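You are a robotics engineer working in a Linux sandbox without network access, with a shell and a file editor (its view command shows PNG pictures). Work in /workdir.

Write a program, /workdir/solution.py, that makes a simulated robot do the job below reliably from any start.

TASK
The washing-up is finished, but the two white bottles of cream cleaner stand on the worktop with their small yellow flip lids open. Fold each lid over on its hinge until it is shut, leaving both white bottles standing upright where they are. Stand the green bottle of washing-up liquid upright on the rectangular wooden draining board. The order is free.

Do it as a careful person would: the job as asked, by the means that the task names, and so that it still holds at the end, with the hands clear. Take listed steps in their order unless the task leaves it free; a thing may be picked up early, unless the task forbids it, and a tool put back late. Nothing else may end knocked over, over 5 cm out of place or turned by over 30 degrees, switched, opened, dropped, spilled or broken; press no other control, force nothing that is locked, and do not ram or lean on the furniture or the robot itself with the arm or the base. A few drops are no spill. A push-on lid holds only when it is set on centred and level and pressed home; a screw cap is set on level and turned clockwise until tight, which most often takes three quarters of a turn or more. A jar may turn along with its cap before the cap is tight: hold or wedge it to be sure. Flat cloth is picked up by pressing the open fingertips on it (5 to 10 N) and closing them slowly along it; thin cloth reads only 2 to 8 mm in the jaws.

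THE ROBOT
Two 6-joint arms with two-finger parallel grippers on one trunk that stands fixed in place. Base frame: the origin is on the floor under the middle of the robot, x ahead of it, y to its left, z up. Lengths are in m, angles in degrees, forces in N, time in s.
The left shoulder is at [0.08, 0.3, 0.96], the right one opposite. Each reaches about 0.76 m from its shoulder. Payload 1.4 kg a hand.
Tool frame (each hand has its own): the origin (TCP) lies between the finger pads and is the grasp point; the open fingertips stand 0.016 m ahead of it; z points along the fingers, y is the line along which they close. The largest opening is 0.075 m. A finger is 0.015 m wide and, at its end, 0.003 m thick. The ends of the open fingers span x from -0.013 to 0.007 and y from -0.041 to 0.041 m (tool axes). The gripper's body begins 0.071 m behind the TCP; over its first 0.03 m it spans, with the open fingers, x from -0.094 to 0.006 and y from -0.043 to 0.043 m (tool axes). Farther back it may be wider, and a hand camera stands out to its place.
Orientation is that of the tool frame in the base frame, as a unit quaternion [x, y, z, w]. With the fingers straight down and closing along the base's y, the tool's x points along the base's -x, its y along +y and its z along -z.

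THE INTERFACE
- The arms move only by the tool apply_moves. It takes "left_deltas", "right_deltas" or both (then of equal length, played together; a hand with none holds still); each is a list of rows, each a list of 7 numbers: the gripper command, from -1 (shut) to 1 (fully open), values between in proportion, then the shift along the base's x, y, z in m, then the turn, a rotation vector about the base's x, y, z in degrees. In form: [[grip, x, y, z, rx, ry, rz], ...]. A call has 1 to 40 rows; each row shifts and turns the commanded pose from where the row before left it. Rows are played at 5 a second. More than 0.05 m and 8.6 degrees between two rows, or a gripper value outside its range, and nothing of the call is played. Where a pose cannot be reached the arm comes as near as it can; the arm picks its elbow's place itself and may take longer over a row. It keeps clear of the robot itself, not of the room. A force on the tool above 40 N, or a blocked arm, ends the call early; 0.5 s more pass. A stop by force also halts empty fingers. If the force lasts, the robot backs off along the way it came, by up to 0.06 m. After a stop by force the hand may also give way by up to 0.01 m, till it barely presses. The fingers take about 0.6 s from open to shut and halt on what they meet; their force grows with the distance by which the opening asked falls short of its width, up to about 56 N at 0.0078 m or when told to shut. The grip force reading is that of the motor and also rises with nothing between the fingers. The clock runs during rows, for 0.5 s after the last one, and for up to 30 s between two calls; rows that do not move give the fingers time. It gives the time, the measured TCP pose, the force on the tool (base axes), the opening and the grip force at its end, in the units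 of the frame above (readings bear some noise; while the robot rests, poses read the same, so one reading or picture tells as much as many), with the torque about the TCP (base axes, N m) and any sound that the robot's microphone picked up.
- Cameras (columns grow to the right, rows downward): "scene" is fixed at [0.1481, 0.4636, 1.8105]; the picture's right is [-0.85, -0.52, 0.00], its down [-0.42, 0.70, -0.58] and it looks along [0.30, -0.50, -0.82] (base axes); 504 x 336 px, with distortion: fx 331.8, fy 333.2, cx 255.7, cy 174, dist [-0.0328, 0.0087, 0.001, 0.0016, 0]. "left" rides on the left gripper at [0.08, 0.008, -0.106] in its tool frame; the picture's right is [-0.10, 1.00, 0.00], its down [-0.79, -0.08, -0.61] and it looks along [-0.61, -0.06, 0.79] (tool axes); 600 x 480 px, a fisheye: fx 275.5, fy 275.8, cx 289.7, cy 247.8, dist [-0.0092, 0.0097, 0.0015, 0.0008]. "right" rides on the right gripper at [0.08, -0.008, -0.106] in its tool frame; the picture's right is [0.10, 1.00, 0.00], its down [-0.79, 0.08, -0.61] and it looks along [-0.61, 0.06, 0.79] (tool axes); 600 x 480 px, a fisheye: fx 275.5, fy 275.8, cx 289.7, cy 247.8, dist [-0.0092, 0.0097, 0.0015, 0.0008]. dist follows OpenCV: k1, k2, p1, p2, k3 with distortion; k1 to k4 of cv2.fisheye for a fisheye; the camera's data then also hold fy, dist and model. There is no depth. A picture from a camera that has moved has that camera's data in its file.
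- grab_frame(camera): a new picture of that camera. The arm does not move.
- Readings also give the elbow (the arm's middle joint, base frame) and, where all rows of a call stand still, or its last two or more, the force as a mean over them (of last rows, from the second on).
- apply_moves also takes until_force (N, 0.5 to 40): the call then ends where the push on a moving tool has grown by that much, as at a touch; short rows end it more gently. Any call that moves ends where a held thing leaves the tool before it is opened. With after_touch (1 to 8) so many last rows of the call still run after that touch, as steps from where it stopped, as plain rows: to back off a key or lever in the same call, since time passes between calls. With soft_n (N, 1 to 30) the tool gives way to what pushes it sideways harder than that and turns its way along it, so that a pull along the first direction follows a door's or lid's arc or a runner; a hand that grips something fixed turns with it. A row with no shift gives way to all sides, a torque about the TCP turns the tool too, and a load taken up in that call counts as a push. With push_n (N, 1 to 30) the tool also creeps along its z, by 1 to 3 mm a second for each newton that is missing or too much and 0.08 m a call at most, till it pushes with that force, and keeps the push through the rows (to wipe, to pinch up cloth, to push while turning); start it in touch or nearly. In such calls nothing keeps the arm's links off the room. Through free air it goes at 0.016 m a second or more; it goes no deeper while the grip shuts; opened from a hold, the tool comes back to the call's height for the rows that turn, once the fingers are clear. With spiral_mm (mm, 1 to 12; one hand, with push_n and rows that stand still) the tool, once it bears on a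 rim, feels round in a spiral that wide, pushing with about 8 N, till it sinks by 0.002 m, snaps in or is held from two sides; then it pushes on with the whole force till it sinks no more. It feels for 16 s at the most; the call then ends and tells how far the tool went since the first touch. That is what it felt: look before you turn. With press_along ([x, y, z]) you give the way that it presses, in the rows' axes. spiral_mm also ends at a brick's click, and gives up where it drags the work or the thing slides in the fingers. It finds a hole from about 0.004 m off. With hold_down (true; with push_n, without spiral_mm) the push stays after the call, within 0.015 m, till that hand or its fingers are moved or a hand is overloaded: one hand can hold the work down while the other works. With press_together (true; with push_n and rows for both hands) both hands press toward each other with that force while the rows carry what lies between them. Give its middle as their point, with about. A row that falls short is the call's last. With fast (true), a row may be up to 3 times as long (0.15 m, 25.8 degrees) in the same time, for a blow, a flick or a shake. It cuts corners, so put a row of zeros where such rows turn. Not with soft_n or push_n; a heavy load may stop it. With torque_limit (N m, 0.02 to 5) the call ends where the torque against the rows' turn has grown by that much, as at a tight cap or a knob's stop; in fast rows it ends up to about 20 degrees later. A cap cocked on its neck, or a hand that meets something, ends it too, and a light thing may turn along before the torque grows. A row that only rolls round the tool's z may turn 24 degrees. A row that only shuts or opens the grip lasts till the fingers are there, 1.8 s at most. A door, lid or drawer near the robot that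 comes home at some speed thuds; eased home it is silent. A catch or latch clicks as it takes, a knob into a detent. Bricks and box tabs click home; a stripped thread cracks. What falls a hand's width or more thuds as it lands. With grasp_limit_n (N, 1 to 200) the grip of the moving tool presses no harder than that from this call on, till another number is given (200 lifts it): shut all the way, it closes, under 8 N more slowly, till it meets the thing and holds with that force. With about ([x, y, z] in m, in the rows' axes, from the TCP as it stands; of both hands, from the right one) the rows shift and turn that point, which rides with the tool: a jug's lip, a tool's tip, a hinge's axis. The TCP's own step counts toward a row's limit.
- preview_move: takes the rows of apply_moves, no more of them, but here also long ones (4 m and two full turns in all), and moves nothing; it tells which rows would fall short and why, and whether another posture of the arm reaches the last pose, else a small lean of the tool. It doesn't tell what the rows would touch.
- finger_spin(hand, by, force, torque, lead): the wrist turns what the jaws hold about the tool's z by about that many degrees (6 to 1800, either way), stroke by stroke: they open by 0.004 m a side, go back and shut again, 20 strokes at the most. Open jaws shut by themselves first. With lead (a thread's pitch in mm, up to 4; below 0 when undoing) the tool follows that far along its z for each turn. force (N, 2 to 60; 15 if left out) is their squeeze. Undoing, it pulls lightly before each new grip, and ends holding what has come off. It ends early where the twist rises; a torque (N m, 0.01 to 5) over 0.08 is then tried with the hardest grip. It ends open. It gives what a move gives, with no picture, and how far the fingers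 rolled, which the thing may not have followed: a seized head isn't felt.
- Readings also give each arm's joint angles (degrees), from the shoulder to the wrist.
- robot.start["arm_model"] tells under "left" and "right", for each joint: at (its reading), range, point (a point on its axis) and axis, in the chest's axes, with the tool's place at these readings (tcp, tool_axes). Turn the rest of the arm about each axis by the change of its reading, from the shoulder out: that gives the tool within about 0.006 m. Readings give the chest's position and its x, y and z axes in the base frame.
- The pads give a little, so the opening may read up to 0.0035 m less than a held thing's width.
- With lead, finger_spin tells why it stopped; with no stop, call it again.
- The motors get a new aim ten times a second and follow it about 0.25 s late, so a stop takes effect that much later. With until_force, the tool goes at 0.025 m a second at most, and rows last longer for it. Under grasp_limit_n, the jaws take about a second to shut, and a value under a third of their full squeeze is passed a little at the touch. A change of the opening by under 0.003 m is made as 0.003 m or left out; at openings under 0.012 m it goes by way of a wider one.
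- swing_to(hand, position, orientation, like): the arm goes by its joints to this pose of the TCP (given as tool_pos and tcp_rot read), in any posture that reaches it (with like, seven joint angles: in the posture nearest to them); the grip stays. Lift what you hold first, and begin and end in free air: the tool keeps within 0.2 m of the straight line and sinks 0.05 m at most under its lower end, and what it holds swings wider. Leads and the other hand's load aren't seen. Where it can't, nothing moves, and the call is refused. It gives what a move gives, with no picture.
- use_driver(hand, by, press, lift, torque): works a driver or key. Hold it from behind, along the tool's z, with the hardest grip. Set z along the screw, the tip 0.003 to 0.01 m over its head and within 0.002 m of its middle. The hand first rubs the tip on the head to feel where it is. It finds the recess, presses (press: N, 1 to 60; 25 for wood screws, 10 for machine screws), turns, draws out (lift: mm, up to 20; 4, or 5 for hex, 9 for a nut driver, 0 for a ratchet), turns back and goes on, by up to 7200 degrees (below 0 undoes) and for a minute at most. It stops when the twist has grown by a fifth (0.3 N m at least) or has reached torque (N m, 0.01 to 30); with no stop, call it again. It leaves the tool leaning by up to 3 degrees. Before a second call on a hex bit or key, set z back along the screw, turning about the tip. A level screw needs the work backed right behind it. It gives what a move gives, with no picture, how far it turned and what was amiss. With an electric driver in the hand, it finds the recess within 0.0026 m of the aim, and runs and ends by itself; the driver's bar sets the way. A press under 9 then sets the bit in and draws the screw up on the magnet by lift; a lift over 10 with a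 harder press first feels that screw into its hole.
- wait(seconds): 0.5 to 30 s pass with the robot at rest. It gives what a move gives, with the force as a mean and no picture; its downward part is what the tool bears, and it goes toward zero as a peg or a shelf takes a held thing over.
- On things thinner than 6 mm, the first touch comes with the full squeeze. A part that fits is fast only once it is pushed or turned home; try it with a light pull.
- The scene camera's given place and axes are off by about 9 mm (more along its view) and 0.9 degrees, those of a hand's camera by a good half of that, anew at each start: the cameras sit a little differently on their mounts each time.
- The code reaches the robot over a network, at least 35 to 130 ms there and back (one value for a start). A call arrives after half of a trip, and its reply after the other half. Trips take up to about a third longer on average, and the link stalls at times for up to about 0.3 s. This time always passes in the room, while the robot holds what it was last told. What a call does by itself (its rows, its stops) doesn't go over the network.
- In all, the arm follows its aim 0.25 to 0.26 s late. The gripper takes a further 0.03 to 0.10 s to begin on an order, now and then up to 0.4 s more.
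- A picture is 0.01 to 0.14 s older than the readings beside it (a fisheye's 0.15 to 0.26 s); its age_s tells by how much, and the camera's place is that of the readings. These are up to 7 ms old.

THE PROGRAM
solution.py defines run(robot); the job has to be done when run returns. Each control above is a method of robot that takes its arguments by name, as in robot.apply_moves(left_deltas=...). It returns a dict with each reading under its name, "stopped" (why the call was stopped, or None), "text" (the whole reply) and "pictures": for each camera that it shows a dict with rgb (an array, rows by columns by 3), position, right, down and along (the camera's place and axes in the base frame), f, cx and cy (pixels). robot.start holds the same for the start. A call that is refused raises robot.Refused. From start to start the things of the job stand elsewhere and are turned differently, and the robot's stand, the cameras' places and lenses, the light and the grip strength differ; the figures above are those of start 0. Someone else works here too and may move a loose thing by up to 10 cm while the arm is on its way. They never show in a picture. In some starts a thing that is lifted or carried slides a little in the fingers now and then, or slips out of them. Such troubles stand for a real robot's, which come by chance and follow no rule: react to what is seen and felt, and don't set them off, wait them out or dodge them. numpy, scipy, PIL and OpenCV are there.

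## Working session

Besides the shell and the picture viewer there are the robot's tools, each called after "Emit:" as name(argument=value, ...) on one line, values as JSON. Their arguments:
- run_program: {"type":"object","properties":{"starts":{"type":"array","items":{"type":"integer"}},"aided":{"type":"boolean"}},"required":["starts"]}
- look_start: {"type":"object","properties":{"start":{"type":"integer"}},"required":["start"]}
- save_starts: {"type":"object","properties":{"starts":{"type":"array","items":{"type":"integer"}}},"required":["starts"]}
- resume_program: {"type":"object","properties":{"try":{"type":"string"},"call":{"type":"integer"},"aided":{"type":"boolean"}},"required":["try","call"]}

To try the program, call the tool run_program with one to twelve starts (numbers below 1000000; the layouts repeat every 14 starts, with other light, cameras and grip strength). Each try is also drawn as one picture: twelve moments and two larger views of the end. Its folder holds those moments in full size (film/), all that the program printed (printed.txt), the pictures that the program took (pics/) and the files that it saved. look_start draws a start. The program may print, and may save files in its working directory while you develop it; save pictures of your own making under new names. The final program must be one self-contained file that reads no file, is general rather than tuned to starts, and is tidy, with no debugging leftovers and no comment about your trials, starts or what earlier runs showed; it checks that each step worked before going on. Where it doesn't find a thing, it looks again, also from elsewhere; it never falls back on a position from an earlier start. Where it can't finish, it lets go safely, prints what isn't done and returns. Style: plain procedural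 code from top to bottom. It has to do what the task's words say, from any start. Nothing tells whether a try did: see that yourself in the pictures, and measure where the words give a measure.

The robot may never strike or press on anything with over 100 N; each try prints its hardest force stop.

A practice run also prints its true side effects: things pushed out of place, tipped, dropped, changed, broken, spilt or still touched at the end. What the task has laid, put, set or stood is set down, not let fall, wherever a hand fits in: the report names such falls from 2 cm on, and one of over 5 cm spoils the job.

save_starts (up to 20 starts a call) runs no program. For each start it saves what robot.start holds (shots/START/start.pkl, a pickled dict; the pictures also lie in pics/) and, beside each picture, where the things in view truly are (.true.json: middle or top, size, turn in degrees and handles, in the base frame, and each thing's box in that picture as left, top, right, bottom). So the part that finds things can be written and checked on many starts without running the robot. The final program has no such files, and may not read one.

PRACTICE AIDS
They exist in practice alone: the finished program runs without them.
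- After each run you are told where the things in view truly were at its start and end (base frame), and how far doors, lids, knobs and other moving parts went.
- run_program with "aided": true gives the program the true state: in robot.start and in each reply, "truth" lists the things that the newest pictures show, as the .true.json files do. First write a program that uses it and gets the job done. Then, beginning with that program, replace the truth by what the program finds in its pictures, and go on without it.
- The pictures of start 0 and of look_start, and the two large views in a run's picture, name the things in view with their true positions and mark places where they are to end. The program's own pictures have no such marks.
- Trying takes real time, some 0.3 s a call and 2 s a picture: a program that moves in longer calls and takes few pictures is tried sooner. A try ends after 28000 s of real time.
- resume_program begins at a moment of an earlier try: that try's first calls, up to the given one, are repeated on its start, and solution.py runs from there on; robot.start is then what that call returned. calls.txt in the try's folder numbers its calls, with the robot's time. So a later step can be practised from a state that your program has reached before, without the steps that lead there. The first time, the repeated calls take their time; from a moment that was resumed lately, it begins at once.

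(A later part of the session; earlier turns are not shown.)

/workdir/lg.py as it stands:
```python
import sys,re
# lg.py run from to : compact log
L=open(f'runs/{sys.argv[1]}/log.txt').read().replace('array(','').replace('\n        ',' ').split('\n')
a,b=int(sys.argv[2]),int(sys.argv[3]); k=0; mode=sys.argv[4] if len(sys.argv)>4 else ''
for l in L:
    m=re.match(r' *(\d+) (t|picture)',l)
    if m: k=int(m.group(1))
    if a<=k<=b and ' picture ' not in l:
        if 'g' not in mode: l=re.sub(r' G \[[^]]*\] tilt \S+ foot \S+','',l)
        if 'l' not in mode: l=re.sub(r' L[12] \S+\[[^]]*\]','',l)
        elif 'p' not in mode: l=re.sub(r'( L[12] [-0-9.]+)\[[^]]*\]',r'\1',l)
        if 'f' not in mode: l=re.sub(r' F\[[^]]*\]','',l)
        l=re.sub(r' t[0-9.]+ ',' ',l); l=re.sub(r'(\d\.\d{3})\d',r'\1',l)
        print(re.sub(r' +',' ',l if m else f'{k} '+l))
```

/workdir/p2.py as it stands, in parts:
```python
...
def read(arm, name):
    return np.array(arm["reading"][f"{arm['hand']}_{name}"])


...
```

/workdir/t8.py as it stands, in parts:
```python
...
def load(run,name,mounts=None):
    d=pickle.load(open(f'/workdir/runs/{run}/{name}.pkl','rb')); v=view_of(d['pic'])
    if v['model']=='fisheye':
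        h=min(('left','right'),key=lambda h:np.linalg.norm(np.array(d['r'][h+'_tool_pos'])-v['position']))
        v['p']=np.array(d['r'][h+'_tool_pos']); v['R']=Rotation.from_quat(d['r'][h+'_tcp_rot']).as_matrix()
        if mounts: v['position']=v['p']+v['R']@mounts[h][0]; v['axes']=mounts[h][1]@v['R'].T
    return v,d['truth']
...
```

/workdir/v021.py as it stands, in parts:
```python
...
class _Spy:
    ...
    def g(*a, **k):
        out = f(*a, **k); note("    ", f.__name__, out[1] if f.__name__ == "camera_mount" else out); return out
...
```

```bash
cd /workdir && python3 sm.py 025 | sed 's/stopped in row//g;s/(right hand)://g;s/mount0\.[78][0-9] //g'; python3 lg.py 025_start14 21 50 g | cut -c1-140
```

```text
025_start14 S w28 24:[ 6  the arm was blocked] 26:[ 6  the held thing left] w0 S w28 49:[ 7  the arm was blocked] 54:[ 7  the arm was blocked] 60:[ 7  the arm was blocked] 62:[ 5  the arm was blocked] 63:[ 6  the arm was blocked] 65:[ 6  the arm was blocked] S w28 90:[ 6  the arm was blocked] 91:[ 6  the arm was blocked] 93:[ 6  the arm was blocked] 95:[ 6  the arm was blocked] S w28 119:[ 7  the arm was blocked] 121:[ 6  the arm was blocked] 123:[ 6  the arm was blocked] 124:[ 5  the held thing left] w0 S w28 148:[ 5  the arm was blocked] 153:[ 7  the arm was blocked] 155:[ 5  the arm was blocked] 156:[ 6  the arm was blocked] 158:[ 5  the arm was blocked] S w28 183:[ 7  the arm was blocked] 186:[ 4  the arm was blocked] 193:[ 7  the arm was blocked] 194:[ 6  the arm was blocked] 195:[ 6  the arm was blocked] 197:[ 7  the arm was blocked] S w28 221:[ 5  the arm was blocked] 222:[ 6  the arm was blocked] 223:[ 6  the arm was blocked] 225:[ 7  the arm was blocked] S w28 248:[ 7  the held thing left] w0 S w28 275:[ 7  the arm was blocked] 276:[ 6  the arm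 was blocked] 277:[ 6  the arm was blocked] 278:[ 6  the arm was blocked] S w28 302:[ 7  the held thing left] w0 S w28 327:[ 5  the arm was blocked] 330:[ 5  the arm was blocked] 331:[ 6  the arm was blocked] 332:[ 6  the arm was blocked] S w28 357:[ 6  the arm was blocked] 359:[ 5  the arm was blocked] 361:[ 5  the arm was blocked] 362:[ 6  the arm was blocked] l-60! l-60 l-75! | Not done: the green bottle does not stand on the draining board.
025_start28 S w28 25:[ 7  the arm was blocked] 28:[ 4  the arm was blocked] 30:[ 5  the arm was blocked] 31:[ 6  the arm was blocked] S w28 53:[ 6  the arm was blocked] 56:[ 5  the arm was blocked] 66:[ 7  the arm was blocked] 68:[ 4  the arm was blocked] 70:[ 5  the arm was blocked] 73:[ 5  the arm was blocked] 83:nog 83:nog 83:nog 83:nog S 91:nog 91:nog 91:nog 91:nog S 102:nog 102:nog 102:nog S 104:nog 117:nog 117:nog 117:nog 117:nog S 125:nog 125:nog 125:nog 125:nog S 133:nog 133:nog 133:nog 133:nog S 144:nog 144:nog 144:nog S 146:nog 159:nog 159:nog 159:nog S 161:nog 174:nog 174:nog 174:nog 174:nog S 182:nog 182:nog 182:nog 182:nog S l-60! l-60! | Not done: the green bottle does not stand on the draining board.
025_start29 S w31 25:[ 7  the held thing left] w0 S w30 74:nog S l-60 l-75 l-90! r-60! | 
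025_start31 S w28 mount0.59 53:nog S l-60 l-75! l-60 l-75! | 
025_start33 S w29 S l-60 l-75! r-60! | 
025_start37 S w29 S l-60! r-60! | 
 21 r n4 g-1.00 d[0 0 0] r[0 0 0] -> [ 0.520 -0.233 1.130] y8.4 d-0.4 r-0.0 w0.028/56 G [0.523, -0.232, 1.013] tilt 1 foot 0.9
22 neck_depth 0.00900000000000022
23 neck_depth 0.00900000000000022
 24 r n6 g-1.00 d[ 0 0 42] r[ 1 -8 0] -> [ 0.521 -0.232 1.130] y8.4 d-0.9 r-0.1 w0.028/56 stopped in row 6 (right hand): the arm was blocked
 25 r n6 g-1.00 d[ 0 0 42] r[ 1 -8 0] -> [ 0.521 -0.232 1.132] y8.4 d-1.9 r-0.1 w0.028/56 G [0.526, -0.232, 1.013] tilt 1 foot 0.9
 26 r n7 g-1.00 d[-1 -1 40] r[0 2 0] -> [ 0.520 -0.233 1.220] y8.1 d-9.5 r-0.0 w0.000/36 stopped in row 6 (right hand): the held thing left 
 27 r n4 g0.10 d[0 0 0] r[0 0 0] -> [ 0.520 -0.233 1.220] y8.1 d-9.5 r-0.0 w0.041/0 G [0.522, -0.231, 1.013] tilt 0 foot 0.9
 28 r n4 g1.00 d[0 0 0] r[0 0 0] -> [ 0.520 -0.233 1.220] y8.1 d-9.5 r-0.0 w0.075/0 G [0.522, -0.231, 1.013] tilt 0 foot 0.9
 29 r n8 g1.00 d[-179 -26 0] r[0 0 0] -> [ 0.341 -0.259 1.225] y8.0 d-10.2 r-0.1 w0.075/0 G [0.522, -0.231, 1.013] tilt 0 foot 0.9
 30 r n8 g1.00 d[-72 -21 -86] r[-3 48 -8] -> [ 0.270 -0.279 1.133] y0.9 d38.4 r0.1 w0.075/0 G [0.522, -0.231, 1.013] tilt 0 foot 0.9
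 31 r n2 g1.00 d[ 0 -1 6] r[ 0 0 -1] -> [ 0.270 -0.280 1.140] y-0.2 d38.2 r0.2 w0.075/0 G [0.522, -0.231, 1.013] tilt 0 foot 0.9
34 camera_mount 0.853585365853658
 35 r n5 g1.00 d[39 81 80] r[0 0 5] -> [ 0.310 -0.200 1.220] y4.6 d38.0 r0.0 w0.075/0 G [0.522, -0.231, 1.013] tilt 0 foot 0.9
36 find_green [ 0.523 -0.229 1.131 -1.152 -0.242 123.871]
36 find_green [ 0.516 -0.216 1.096 -0.004 -0.377 137.631]
36 find_green [ 0.538 -0.229 1.097 0.589 -0.623 125.892]
36 find_green [ 0.531 -0.222 1.125 1.151 -0.339 118.317]
36 find_whites [[0.554, 0.16 , 1.105]), [ 0.534, -0.04 , 1.105])]
36 find_board ([ 0.761, -0.103, 0.91 ]), [ 0.052, -0.998, 0. ]))
 37 r n5 g1.00 d[ 83 -45 -69] r[ 1 -8 5] -> [ 0.390 -0.244 1.151] y9.0 d30.2 r-0.4 w0.075/0 G [0.522, -0.231, 1.013] tilt 0 foot 0.9
38 find_green [ 0.532 -0.23 1.123 -1.218 -0.539 117.874]
 39 r n6 g1.00 d[ 67 3 -23] r[ 5 -30 -1] -> [ 0.458 -0.239 1.132] y8.8 d-0.4 r-0.0 w0.075/0 G [0.522, -0.231, 1.013] tilt 0 foot 0.9
40 find_green [ 0.522 -0.232 1.123 -0.525 -0.108 114.167]
 41 r n3 g1.00 d[24 2 -4] r[0 0 0] -> [ 0.480 -0.238 1.120] y8.5 d1.0 r-0.0 w0.075/0 G [0.522, -0.231, 1.013] tilt 0 foot 0.9
42 find_green [ 0.518 -0.232 1.122 -0.747 -1.135 118.627]
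 43 r n4 g1.00 d[38 6 7] r[ 0 -1 0] -> [ 0.518 -0.233 1.130] y8.1 d-0.4 r-0.0 w0.075/0 G [0.522, -0.231, 1.013] tilt 0 foot 0.9
44 find_green [ 0.516 -0.231 1.118 1.672 -0.69 94.308 ]
 45 r n4 g-1.00 d[0 0 0] r[0 0 0] -> [ 0.518 -0.234 1.131] y8.2 d-0.6 r-0.1 w0.028/56 G [0.522, -0.233, 1.013] tilt 1 foot 0.9
46 neck_depth 0.01200000000000025
47 neck_depth 0.01200000000000025
 48 r n6 g-1.00 d[ 0 0 42] r[ 1 -8 0] -> [ 0.519 -0.233 1.134 ] y8.4 d-1.4 r-0.0 w0.028/56 G [0.524, -0.232, 1.013] tilt 1 foot 0.9
 49 r n7 g-1.00 d[-1 -1 40] r[0 1 0] -> [ 0.519 -0.233 1.131] y8.1 d7.1 r0.1 w0.028/56 stopped in row 7 (right hand): the arm was blocked; t
 50 r n6 g-1.00 d[ 0 0 42] r[ 1 -8 0] -> [ 0.523 -0.233 1.145] y8.2 d3.4 r0.0 w0.028/56 G [0.517, -0.234, 1.026] tilt 5 foot 0.91
```

```bash
cd /workdir; python3 - <<'EOF'
import re
for run in ('025_start14','025_start28'):
    L=open(f'/workdir/runs/{run}/log.txt').read().split('\n'); pt=None; pk=None; o=[]; ok=[]
    for l in L:
        m=re.match(r' *(\d+) t(\S+) r n(\d+) g(\S+)',l)
        if m:
            k,t,n=int(m.group(1)),float(m.group(2)),int(m.group(3))
            if pk==k-1 and m.group(4)=='-1.00': (o if 'blocked' in l else ok).append('%d:%.1f'%(k,t-pt-0.2*n))
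            pt,pk=t,k
    print(run,'blocked',' '.join(o),'\n  ok',' '.join(ok))
EOF
python3 lg.py 025_start28 50 80 g | grep -v neck| sed 's/; the comm.*one//;s/stopped in row//;s/(right hand)://' | cut -c1-160
```

```text
025_start14 blocked 49:1.0 62:1.0 63:1.1 65:1.1 90:1.1 91:1.0 93:1.1 95:1.1 119:1.1 121:1.0 123:1.1 148:1.0 155:1.1 156:1.1 158:1.1 183:1.1 186:1.1 194:1.0 195:1.1 197:1.0 221:1.1 222:1.0 223:1.1 225:1.1 276:1.1 277:1.0 278:1.1 327:1.1 330:1.1 331:1.1 332:1.0 357:1.0 359:1.1 361:1.1 362:1.1 
  ok 25:0.5 26:0.8 50:0.8 51:0.5 52:0.6 55:0.5 56:0.6 61:0.6 64:0.5 89:0.6 92:0.7 94:0.5 120:0.6 122:0.6 124:0.6 147:0.6 149:0.6 150:0.6 151:0.6 154:0.5 157:0.5 184:0.5 185:0.6 187:0.5 188:0.6 191:0.5 196:0.6 220:0.6 224:0.5 248:0.4 272:0.7 273:0.7 302:0.5 326:0.5 328:0.6 329:0.5 356:0.6 358:0.6 360:0.5
025_start28 blocked 25:1.1 28:1.1 30:1.2 31:1.1 56:1.1 68:1.1 70:1.1 73:1.2 
  ok 26:0.6 27:0.7 29:0.6 54:0.7 55:0.6 57:0.6 58:0.6 67:0.7 69:0.8 71:0.6 72:0.6
 50 r n4 g-1.00 d[0 0 0] r[0 0 0] -> [ 0.492 -0.237 1.126] y8.1 d0.2 r0.2 w0.028/56 G [0.495, -0.237, 1.013] tilt 1 foot 0.9
 53 r n6 g-1.00 d[ 0 0 42] r[ 1 -8 0] -> [ 0.492 -0.237 1.126] y8.1 d-0.1 r0.2 w0.028/56  6  the arm was blocked G [0.496, -0.237, 1.013] tilt 1 foot 0.9
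 54 r n6 g-1.00 d[ 0 0 42] r[ 1 -8 0] -> [ 0.493 -0.237 1.129 ] y8.1 d-0.8 r0.1 w0.028/56 G [0.497, -0.237, 1.013] tilt 1 foot 0.9
 55 r n7 g-1.00 d[-1 0 40] r[0 1 0] -> [ 0.496 -0.238 1.153] y8.0 d1.8 r0.0 w0.028/56 G [0.495, -0.237, 1.038] tilt 2 foot 0.923
 56 r n5 g-1.00 d[-4 0 15] r[ 0 -2 0] -> [ 0.49 -0.238 1.127] y8.1 d8.4 r0.0 w0.028/56  5  the arm was blocked G [0.476, -0.24, 1.015] tilt 9 foot 0.897
 57 r n6 g-1.00 d[ 0 0 42] r[ 1 -8 0] -> [ 0.497 -0.236 1.154] y8.1 d1.8 r-0.0 w0.028/56 G [0.496, -0.238, 1.039] tilt 2 foot 0.925
 58 r n5 g-1.00 d[-5 -1 14] r[ 0 -2 0] -> [ 0.495 -0.237 1.164] y8.3 d0.8 r-0.1 w0.028/56 G [0.496, -0.237, 1.048] tilt 1 foot 0.934
 60 r n7 g-1.00 d[38 7 4] r[ 0 -1 0] -> [ 0.530 -0.232 1.171] y8.2 d-0.5 r-0.1 w0.028/56 G [0.533, -0.232, 1.055] tilt 1 foot 0.942
 62 r n7 g-1.00 d[44 9 -2] r[0 0 0] -> [ 0.573 -0.223 1.167] y8.4 d0.2 r0.1 w0.028/56 G [0.575, -0.224, 1.051] tilt 1 foot 0.938
 64 r n7 g-1.00 d[42 8 1] r[0 0 0] -> [ 0.616 -0.216 1.168] y8.6 d-0.3 r0.1 w0.028/56 G [0.619, -0.217, 1.051] tilt 1 foot 0.938
 66 r n7 g-1.00 d[40 8 0] r[0 0 0] -> [ 0.655 -0.208 1.149 ] y8.9 d3.4 r-0.1 w0.028/56  7  the arm was blocked G [0.651, -0.21, 1.034] tilt 4 foot 0.919
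 67 r n6 g-1.00 d[ 0 0 42] r[ 1 -8 0] -> [ 0.659 -0.209 1.158] y8.7 d0.7 r-0.0 w0.028/56 G [0.66, -0.209, 1.041] tilt 2 foot 0.927
 68 r n4 g-1.00 d[-3 1 11] r[ 0 -1 0] -> [ 0.658 -0.207 1.148] y8.8 d2.6 r-0.0 w0.028/56  4  the arm was blocked G [0.655, -0.209, 1.034] tilt 3 foot 0.919
 69 r n6 g-1.00 d[ 0 0 42] r[ 1 -8 0] -> [ 0.66 -0.207 1.150] y8.8 d1.1 r0.0 w0.028/56 G [0.659, -0.208, 1.033] tilt 2 foot 0.919
 70 r n5 g-1.00 d[-4 -1 18] r[ 0 -1 0] -> [ 0.659 -0.208 1.148] y8.9 d2.6 r-0.1 w0.028/56  5  the arm was blocked G [0.656, -0.209, 1.034] tilt 3 foot 0.919
 71 r n6 g-1.00 d[ 0 0 42] r[ 1 -8 0] -> [ 0.660 -0.208 1.150] y8.8 d0.8 r-0.2 w0.028/56 G [0.66, -0.209, 1.033] tilt 2 foot 0.919
 72 r n5 g-1.00 d[-4 0 18] r[ 0 -1 0] -> [ 0.659 -0.208 1.151] y8.8 d2.2 r-0.1 w0.028/56 G [0.657, -0.209, 1.034] tilt 3 foot 0.919
 73 r n5 g-1.00 d[-3 0 17] r[ 0 -2 0] -> [ 0.659 -0.208 1.148] y8.6 d3.3 r-0.1 w0.028/56  5  the arm was blocked G [0.654, -0.21, 1.034] tilt 4 foot 0.918
 74 r n4 g0.10 d[0 0 0] r[0 0 0] -> [ 0.66 -0.208 1.151] y8.7 d2.8 r-0.0 w0.041/0 G [0.629, -0.209, 1.031] tilt 7 foot 0.914
 75 r n4 g1.00 d[0 0 0] r[0 0 0] -> [ 0.660 -0.208 1.156] y8.7 d1.9 r0.1 w0.074/0 G [0.624, -0.209, 1.03] tilt 10 foot 0.912
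 76 r n12 g1.00 d[-317 -48 0] r[0 0 0] -> [ 0.344 -0.256 1.168 ] y8.4 d-0.0 r0.0 w0.074/0 G [0.485, -0.34, 0.925] tilt 90 foot 0.899
 77 r n7 g1.00 d[-75 -23 -28] r[-3 38 -8] -> [ 0.269 -0.279 1.133] y0.4 d38.6 r-0.1 w0.074/0 G [0.485, -0.34, 0.925] tilt 90 foot 0.898
 78 r n2 g1.00 d[1 0 6] r[ 0 -1 0] -> [ 0.27 -0.280 1.140] y-0.1 d38.0 r0.1 w0.074/0 G [0.485, -0.34, 0.925] tilt 90 foot 0.898
```

```bash
cd /workdir && python3 - <<'EOF'
import pickle,numpy as np
np.set_printoptions(precision=1,suppress=True,linewidth=150)
D=pickle.load(open('runs/024_start14/D.pkl','rb')); R=[]
for a,b in zip(D,D[1:]):
    if b['zero']:
        dq=(a['after'][2]-a['before'][2])[[1,3,4]]
        R.append((b['ok'],a['F'][2],'%s dq%s Fx%5.1f Fz%5.1f Ty%5.2f z%.3f x%.3f dip%4.1f'%('z' if b['ok'] else 'Z',dq,a['F'][0],a['F'][2],a['T'][1],a['after'][0][2],a['after'][0][0],-np.degrees(np.arcsin(a['after'][1][2,2])))+(' F%s T%.2f'%(b['F'][[0,2]],b['T'][1]) if b['ok'] else '')))
for r in sorted(R): print(r[2])
EOF
```

```text
Z dq[-1.7 -0.5  4.2] Fx  0.9 Fz-11.6 Ty-0.27 z1.166 x0.557 dip 0.1
Z dq[-0.3 -2.7  2.9] Fx  0.1 Fz-10.9 Ty-0.26 z1.166 x0.551 dip 1.5
Z dq[-0.6 -0.6  4.3] Fx -0.9 Fz-10.7 Ty-0.32 z1.164 x0.545 dip 1.3
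Z dq[-1.7 -2.5  4.8] Fx -0.8 Fz-10.6 Ty-0.29 z1.173 x0.555 dip 0.3
Z dq[-2.1 -0.6  3.3] Fx  0.7 Fz-10.3 Ty-0.29 z1.159 x0.560 dip 1.4
Z dq[-2.  -2.4  2.5] Fx  0.6 Fz -9.8 Ty-0.28 z1.160 x0.556 dip 2.6
Z dq[-2.  -0.2  0. ] Fx  0.7 Fz -9.2 Ty-0.24 z1.165 x0.538 dip 3.4
Z dq[-3.4 -0.5  2.2] Fx -0.2 Fz -9.1 Ty-0.21 z1.170 x0.553 dip 1.2
Z dq[-0.1 -0.1 -1.4] Fx  0.7 Fz -8.8 Ty-0.12 z1.167 x0.543 dip 2.1
Z dq[ 0.  -2.3  0. ] Fx -3.5 Fz -8.5 Ty-0.05 z1.161 x0.562 dip 2.0
Z dq[ 0.  -6.3  7.1] Fx  1.4 Fz -8.4 Ty-0.23 z1.168 x0.563 dip 0.1
Z dq[-2.6  1.2  2.6] Fx  0.0 Fz -8.4 Ty-0.20 z1.171 x0.552 dip 0.6
Z dq[-1.7 -0.1  2.2] Fx  3.5 Fz -6.5 Ty-0.18 z1.162 x0.551 dip-0.8
Z dq[-3.4  4.1 -3.7] Fx  4.9 Fz -4.8 Ty-0.06 z1.136 x0.548 dip 4.0
Z dq[-3.3  0.2  0. ] Fx  6.9 Fz -3.3 Ty 0.00 z1.180 x0.548 dip-1.7
Z dq[-1.7  1.2 -0.4] Fx  6.8 Fz -3.0 Ty 0.01 z1.161 x0.555 dip-0.2
Z dq[-2.4 -0.2  2.9] Fx  5.9 Fz -3.0 Ty-0.23 z1.162 x0.553 dip 0.4
Z dq[-2.9  2.8 -0.1] Fx  6.7 Fz -3.0 Ty-0.05 z1.160 x0.541 dip-1.0
Z dq[-2.  -0.1  0.7] Fx  5.6 Fz -2.9 Ty-0.11 z1.166 x0.551 dip-0.2
Z dq[-1.7  3.5 -2.5] Fx  8.2 Fz -2.6 Ty-0.07 z1.165 x0.558 dip-0.2
Z dq[-1.7  0.  -0.1] Fx  8.1 Fz -1.8 Ty 0.05 z1.164 x0.558 dip-0.4
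Z dq[-2.3  1.5 -3. ] Fx  7.3 Fz -1.2 Ty-0.02 z1.176 x0.562 dip-1.0
Z dq[-3.4  1.5  0.4] Fx  6.1 Fz -0.7 Ty-0.01 z1.173 x0.551 dip 0.9
z dq[-0.1 -4.1  2.2] Fx -0.3 Fz-11.0 Ty-0.32 z1.156 x0.570 dip 2.8 F[ 0.  -7.3] T-0.27
z dq[  3.2 -10.3   7.2] Fx -9.0 Fz-10.6 Ty-0.18 z1.185 x0.560 dip-0.9 F[-3.9 -7.5] T-0.19
z dq[ 0.6 -3.9  3.5] Fx -6.4 Fz-10.2 Ty-0.29 z1.177 x0.558 dip 0.2 F[-5.1 -7.7] T-0.25
z dq[-1.7 -2.2  4.1] Fx  0.0 Fz-10.0 Ty-0.34 z1.172 x0.543 dip 1.4 F[ 1.5 -8.2] T-0.25
z dq[ 0.1 -1.6  0.6] Fx -4.4 Fz -9.7 Ty-0.24 z1.165 x0.565 dip-1.9 F[-0.5 -7.5] T-0.21
z dq[ 0.5 -5.8  0.5] Fx -4.9 Fz -9.5 Ty-0.19 z1.170 x0.566 dip 0.4 F[-3.6 -7. ] T-0.13
z dq[ 2.1 -4.8  1.4] Fx -5.3 Fz -9.2 Ty-0.30 z1.190 x0.554 dip 0.1 F[-3.7 -6.9] T-0.32
z dq[ 2.3 -5.   2.2] Fx -5.1 Fz -9.2 Ty-0.30 z1.140 x0.558 dip 3.9 F[-4.  -7.5] T-0.24
z dq[ 4.5 -5.4  0.4] Fx -8.0 Fz -9.2 Ty-0.34 z1.131 x0.565 dip 4.4 F[-3.8 -7.7] T-0.30
z dq[ 2.4 -5.   2.1] Fx -5.4 Fz -9.1 Ty-0.19 z1.174 x0.550 dip 1.9 F[-4.3 -7.7] T-0.23
z dq[ 0.1 -3.  -1.4] Fx -6.0 Fz -9.0 Ty-0.19 z1.159 x0.565 dip 2.5 F[-3.2 -7.3] T-0.14
z dq[ 2.8 -0.9 -4.2] Fx -9.1 Fz -9.0 Ty-0.20 z1.126 x0.557 dip 5.3 F[-4.7 -7.1] T-0.18
z dq[ 0.  -0.2 -0.6] Fx -2.2 Fz -8.4 Ty-0.25 z1.128 x0.559 dip 6.8 F[-2.1 -7.6] T-0.19
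z dq[ 4.2 -4.2 -2. ] Fx -5.3 Fz -8.4 Ty-0.09 z1.133 x0.562 dip 4.6 F[-4.  -6.9] T-0.09
z dq[ 0.  -1.8  0.5] Fx  0.4 Fz -7.8 Ty-0.17 z1.141 x0.558 dip 4.4 F[ 0.5 -7.8] T-0.23
z dq[ 0.6 -3.  -2.6] Fx -5.7 Fz -7.8 Ty 0.01 z1.171 x0.565 dip-0.7 F[-5.  -7.6] T-0.06
z dq[ 0.1 -1.9 -0.2] Fx -4.1 Fz -7.6 Ty-0.09 z1.176 x0.553 dip-2.0 F[-2.3 -7.9] T-0.06
z dq[ 1.3 -1.1 -5.3] Fx -4.1 Fz -6.6 Ty 0.08 z1.159 x0.556 dip-1.0 F[-4.5 -6.7] T-0.08
z dq[-6.5  1.6  2.5] Fx  5.4 Fz -6.3 Ty-0.24 z1.160 x0.539 dip 2.3 F[ 4.5 -4.2] T-0.22
z dq[-2.5  1.  -0.2] Fx  1.6 Fz -5.1 Ty-0.27 z1.139 x0.545 dip 3.9 F[ 3.5 -4.2] T-0.14
z dq[ 0.1 -2.8  4.3] Fx -1.7 Fz -3.6 Ty-0.10 z1.132 x0.547 dip 6.6 F[-3.6 -6.1] T-0.14
z dq[-3.9  4.1 -1. ] Fx  6.9 Fz -2.1 Ty 0.04 z1.171 x0.550 dip-1.6 F[ 7.2 -4.6] T-0.16
z dq[-1.1  1.3 -1.7] Fx  8.8 Fz -2.0 Ty-0.09 z1.132 x0.550 dip 6.4 F[ 5.6 -3.7] T-0.09
z dq[-0.3  1.1 -2.2] Fx  8.9 Fz -1.8 Ty-0.02 z1.127 x0.555 dip 4.1 F[ 5.3 -2.2] T-0.07
z dq[-0.4  0.6 -1.1] Fx  4.9 Fz -1.8 Ty 0.16 z1.130 x0.565 dip 4.7 F[ 6.1 -1.8] T-0.02
z dq[-3.8  1.2  0.2] Fx  5.1 Fz -1.4 Ty-0.03 z1.150 x0.543 dip 3.9 F[ 4.2 -3.1] T-0.14
z dq[-3.1  0.1  0.7] Fx  7.0 Fz -1.3 Ty-0.11 z1.147 x0.545 dip 5.6 F[ 3.3 -4. ] T-0.18
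```

```bash
cd /workdir && ls && cat p2.py
```

```text
base.py
cam.py
dbg.py
e1.py
e10.py
e11.py
e12.py
e2.py
e3.py
e4.py
e5.py
e6.py
e7.py
e8.py
e9.py
fingerfit.py
kin.py
lg.py
m0.py
mk.sh
mont.py
mounts.pkl
mounts2.pkl
mp.py
p1.py
p2.py
pics
runs
shape.pkl
shapefit.py
shots
sm.py
smoke.py
solution.py
start0
t1.py
t10.py
t11.py
t12.py
t13.py
t14.py
t15.py
t16.py
t17.py
t18.py
t19.py
t2.py
t20.py
t21.py
t22.py
t23.py
t24.py
t3.py
t4.py
t5.py
t6.py
t7.py
t8.py
t9.py
tmp
v019.py
v020.py
v021.py
vis.py


# ---------------------------------------------------------------- moving

def pointing(heading, dip):
    """Tool axes with the fingers toward the heading, dipped below level, the camera beneath."""
    return turn_by(heading * UP) @ turn_by([0, 90 + dip, 0])


def from_shoulder(arm, place):
    """Level distance and heading from the arm's shoulder to the place."""
    x, y = place[0] - 0.06, place[1] - 0.3 * arm["side"]
    return np.hypot(x, y), np.degrees(np.arctan2(y, x))


def read(arm, name):
    return np.array(arm["reading"][f"{arm['hand']}_{name}"])


def pose(arm):
    return read(arm, "tool_pos"), Rotation.from_quat(read(arm, "tcp_rot")).as_matrix()


def play(arm, rows, **options):
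    """Plays rows of shift and turn; tells whether they ran to their end."""
    rows = [[arm["grip"], *map(float, row)] for row in rows]
    arm["reading"] = arm["robot"].apply_moves(**{arm["hand"] + "_deltas": rows}, **options)
    arm["clicked"] |= "click" in str(arm["reading"].get("heard"))
    return arm["reading"]["stopped"] is None


def holding(arm):
    return arm["grip"] == SHUT and read(arm, "grip_width") > 0.006


def sag(arm):
    """The shift and turn by which the soft arm gives way under the green bottle."""
    return np.r_[-SAG * UP, DROOP * pose(arm)[1][:, 1]]


def shift(arm, by, step=0.03):
    """Shifts and turns the aim; tells whether that went through with nothing lost."""
    count = min(int(max(np.linalg.norm(by[:3]) / step, np.linalg.norm(by[3:]) / 7)) + 1, 37)
    rows = [by / count] * count + [np.zeros(6)]
    if not holding(arm):
        return play(arm, rows)
    # A loaded arm hangs so far below its aim that it would count as blocked when the call ends,
    # so between calls the joints' friction is left to bear a share of the load.
    return play(arm, [-sag(arm) / 4, *rows, sag(arm) / 4]) and holding(arm)


def move(arm, position, axes, step=0.03, within=0.02):
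    """Moves the tool by what it is read to lack, until it is within the given distance."""
    for _ in range(4):
        now, frame = pose(arm)
        turn = Rotation.from_matrix(axes @ frame.T).as_rotvec(degrees=True)
        if not shift(arm, np.r_[position - now, turn], step):
            return False
        if np.linalg.norm((pose(arm)[0] - position) * [1, 1, 0.7]) < within:
            break
    return True


def set_grip(arm, grip):
    if grip != arm["grip"]:
        arm["grip"] = grip
        play(arm, [np.zeros(6)] * 4)


def look(arm):
    view = view_of(arm["robot"].grab_frame(camera=arm["hand"])["pictures"][arm["hand"]])
    position, axes = pose(arm)
    if arm["mount_share"] < 0.88 and arm["grip"] == OPEN:
        mount, share = camera_mount(view, position, axes, read(arm, "grip_width"))
        if share > arm["mount_share"]:
            arm["mount"], arm["mount_share"] = mount, share
    return dict(view, position=position + axes @ arm["mount"][0], axes=arm["mount"][1] @ axes.T)


def rest(arm):
    move(arm, np.array([0.27, 0.28 * arm["side"], 1.14]), pointing(min(0, -30 * arm["side"]), 38))


def unfold(arm):
    """From hanging fingers to the resting place, keeping off the worktop's edge."""
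    (x, y, z), axes = pose(arm)
    dip = -np.degrees(np.arcsin(axes[2, 2]))
    move(arm, np.array([x - 0.035, y, max(z, 0.95) + 0.06]), pointing(0, min(75, dip - 5)))
    move(arm, np.array([min(x - 0.035, 0.4), y, 1.12]), pointing(0, 50))
    rest(arm)


def clear_heading(wanted, place, whites):
    """The heading nearest to the wanted one at which a hand at the place clears these bottles."""
    def room(heading):
        line = place[:3] + np.linspace(-0.3, 0, 31)[:, None] * pointing(heading, 0)[:, 2]
        return min([0.095] + [np.linalg.norm((line - white)[:, :2], axis=1).min() for white in whites])

    return max(wanted + np.array([0, 10, -10, 20, -20, 30, -30]), key=room)


# ---------------------------------------------------------------- the survey

def survey(left, right, foot, attempt):
    """The green bottle, the white bottles and the board. The green bottle, whose foot is at the
    given height, serves to bring the cameras' aims into agreement."""
    y, heading = LOOKOUTS[attempt % len(LOOKOUTS)]
    rest(right)
    views = [look(right), view_of(right["robot"].grab_frame(camera="scene")["pictures"]["scene"])]
    if attempt:
        move(left, np.array([0.27, y + 0.45, 1.22]), pointing(heading - 45, 38))
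    views.append(look(left))
    if attempt:
        rest(left)
    move(right, np.array([0.31, y, 1.22]), pointing(heading, 38))
    views.append(look(right))

    height = foot + GREEN_HEIGHT
    greens = [find_green(view, [0.55, -0.1, height], [0.3, 0.6, 0.06 * (view["model"] == "fisheye")])
              for view in views]
    green = next((greens[i] for i in (3, 0, 2, 1) if greens[i] is not None), None)
    if green is not None:
        if greens[0] is not None and np.linalg.norm(greens[0][:2] - green[:2]) > 0.03:
            return None, [], None
        views = [aimed(view, seen[:3] - 0.1 * UP, np.r_[green[:2], height - 0.1])
                 for view, seen in zip(views, greens) if seen is not None]
    return green, find_whites(views), find_board(views)


# ---------------------------------------------------------------- the green bottle

def grasp_green(arm, green, whites):
    """Closes in on the bottle, look by look, and takes its cap; tells whether it is held."""
    for gap, dip, span in ((0.14, 30, 0.12), (0.075, 0, 0.03), (0.04, 0, 0.012), (0, 0, 0.008)):
        heading = clear_heading(from_shoulder(arm, green)[1], green, whites)
        place = green[:3] - gap * pointing(heading, 0)[:, 2] + (0.025 if dip else 0.005) * UP
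        step = 0.03 if gap > 0.05 else 0.015
        if not move(arm, place, pointing(heading, dip), step, 0.003 + gap / 10):
            return False
        seen = find_green(look(arm), green[:3], [span, span, min(span, 0.03)])
        if seen is None or np.linalg.norm(seen[:2] - green[:2]) > min(span + 0.008, 0.035):
            return False
        green = seen
    set_grip(arm, SHUT)
    return 0.022 < read(arm, "grip_width") < 0.036


def route(start, end, whites):
    """Places from start to end, about 5 cm apart, that keep off the white bottles."""
    count = int(np.linalg.norm(end - start) / 0.045) + 1
    places = np.linspace(start, end, count + 1)[1:]
    for white in whites:
        away = (places[:-1] - white) * [1, 1, 0]
        places[:-1] += unit(away) * np.maximum(0.13 - np.linalg.norm(away, axis=1), 0)[:, None]
    return places


def set_down(arm):
    """Lowers the bottle until it is borne and eases the arm."""
    start = pose(arm)[0][2]
    for lowered in np.arange(0.008, 0.1, 0.008):
        if not play(arm, [np.r_[-0.008 * UP, 0, 0, 0]]):
            return
        if pose(arm)[0][2] - (start - lowered) > 0.014:
            break
    play(arm, [np.r_[-0.008 * UP, 0.2 * sag(arm)[3:]]] * 4)


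def carry_green(arm, spot, whites):
    """Carries the held bottle low to the spot and stands it there; tells whether it got there."""
    start = pose(arm)[0]
    depth, borne = neck_depth(look(arm), start), False
    for place in [start, *route(start, np.r_[spot[:2], start[2]], whites)]:
        slide = np.clip(neck_depth(look(arm), pose(arm)[0]) - depth - 0.003, 0, 0.012)
        axes = pointing(clear_heading(from_shoulder(arm, place)[1], place, whites), 0)
        for _ in range(4):
            # A stop sets the aim back to the tool, so the load has to be taken up anew.
            borne = ((borne or shift(arm, -0.75 * sag(arm), 0.015))
                     and move(arm, place + (LIFT + slide) * UP, axes, 0.012, 0.006))
            if borne or not holding(arm):
                break
        if not borne:
            return False
    set_down(arm)
    return True


def let_go(arm):
    """Opens the hand by halves, draws it back along its fingers and rests it."""
    if arm["grip"] == SHUT:
        set_grip(arm, 0.1)
    set_grip(arm, OPEN)
    position, axes = pose(arm)
    back = np.clip(position[0] - 0.34, 0.05, 0.4) * unit(axes[:, 2] * [-1, -1, 0])
    shift(arm, np.r_[back, 0, 0, 0])
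    rest(arm)


def stand_green(left, right):
    """Stands the green bottle on the board; gives whether it stands there, and the white bottles."""
    foot, misses, whites = WORKTOP, 0, []
    for _ in range(12):
        green, found, board = survey(left, right, foot, misses)
        whites = max(found, whites, key=len)
        if green is None or board is None or (len(whites) < 2 and misses < 2):
            misses += 1
            continue
        middle, along = board
        nearer = np.cross(UP, along) * -np.sign(np.cross(UP, along)[0])
        if np.all(np.abs(np.array([along, nearer]) @ (green[:3] - middle)) < BOARD[:2] / 2 - 0.03):
            return True, whites
        spot = min((middle + a * along + b * nearer for a, b in SPOTS),
                   key=lambda place: max(from_shoulder(right, place)[0], 0.69))
        if grasp_green(right, green, whites) and carry_green(right, spot, whites):
            foot = WORKTOP + BOARD[2]
        let_go(right)
    return False, whites


# ---------------------------------------------------------------- the lids

def tip_to(arm, cap, offset, axes, step=0.03, within=0.02):
    """Brings the shut fingers' tip to an offset from the cap, given in the cap's own axes."""
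    return move(arm, cap[:3] + frame_of(cap) @ offset - axes @ TIP, axes, step, within)


def look_at_cap(arm, cap, span):
    return find_cap(look(arm), cap[:3], [span, span, min(span, 0.045)], cap[5], (5, 60, 120))


def fold_lid(arm, cap, axes):
    """Pushes the open lid from behind over its hinge, until it lies on its catch."""
    return (tip_to(arm, cap, [-0.065, 0, 0.022], axes, within=0.004)
            and tip_to(arm, cap, [-0.02, 0, 0.026], axes, 0.005)
            and tip_to(arm, cap, [0.006, 0, 0.022], axes, 0.005, 0.004)
            and tip_to(arm, cap, [0.008, 0, 0.01], axes, 0.005))


def snap_lid(arm, cap, axes):
    """Snaps the folded lid into its catch by a short push from above, brisker each time."""
    for stroke in STROKES:
        tip_to(arm, cap, ABOVE_LID, axes, within=0.008)
        if arm["clicked"]:
            return
        seen = look_at_cap(arm, cap, 0.012)
        if seen is None or not 1.5 < seen[6] < 45 or np.linalg.norm(seen[:2] - cap[:2]) > 0.015:
            return
        cap = np.r_[seen[:3], cap[3:]]
        if tip_to(arm, cap, ABOVE_LID, axes, within=0.003):
            down = np.r_[-stroke * UP, 0, 0, 0]
            play(arm, [down, 0 * down, -down], fast=True)


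def shut_lid(arm, place, others):
    """Shuts the lid of the white bottle near the place; tells whether it is shut."""
    heading = clear_heading(from_shoulder(arm, place)[1], place, others)
    move(arm, place - 0.15 * pointing(heading, 0)[:, 2] + 0.05 * UP, pointing(heading, 28))
    cap = look_at_cap(arm, np.r_[place, 0, 0, 0], 0.06)
    if cap is None:
        return False

    # With the hand side-on, the wrist gives way least under a downward push.
    axes = pointing(clear_heading(from_shoulder(arm, cap)[1] - 40 * arm["side"], cap, others), 8)
    beside = np.array([-0.055, 0, 0.035]) - 0.05 * axes[:, 2]
    tip_to(arm, cap, beside, axes, within=0.006)
    cap = look_at_cap(arm, cap, 0.035)
    if cap is None:
        return False
    set_grip(arm, TOGETHER)
    arm["clicked"] = False
    if cap[6] < 30 or fold_lid(arm, cap, axes):
        snap_lid(arm, cap, axes)
    tip_to(arm, cap, ABOVE_LID, axes)
    tip_to(arm, cap, beside + 0.01 * UP, axes)
    cap = look_at_cap(arm, cap, 0.02)
    return cap is not None and cap[6] < (8 if arm["clicked"] else 1.5)


def shut_lids(left, right, whites, standing):
    """Shuts the left lid, then the right one; gives the names of those that stay open."""
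    still_open = []
    for index, name in enumerate(("left", "right")):
        for attempt in range(4):
            if attempt or len(whites) < 2:
                found = survey(left, right, WORKTOP + standing * BOARD[2], attempt)[1]
                whites = max(found, whites, key=len)
                rest(right)
            if index >= len(whites):
                continue
            place, others = whites[index], whites[:index] + whites[index + 1:]
            arm = right if index and standing and from_shoulder(right, place)[0] < 0.6 else left
            shut = shut_lid(arm, place, others)
            rest(arm)
            set_grip(arm, OPEN)
            if shut:
                break
        else:
            still_open.append(name)
    return still_open


def run(robot):
    left, right = (dict(robot=robot, hand=hand, side=side, reading=robot.start, grip=OPEN,
                        mount_share=-1, clicked=False) for hand, side in (("left", 1), ("right", -1)))
    unfold(right)
    unfold(left)
    standing, whites = stand_green(left, right)
    rest(right)
    if not standing:
        print("Not done: the green bottle does not stand on the draining board.")
    for name in shut_lids(left, right, whites, standing):
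        print(f"Not done: the lid of the {name} white bottle is not shut.")
```

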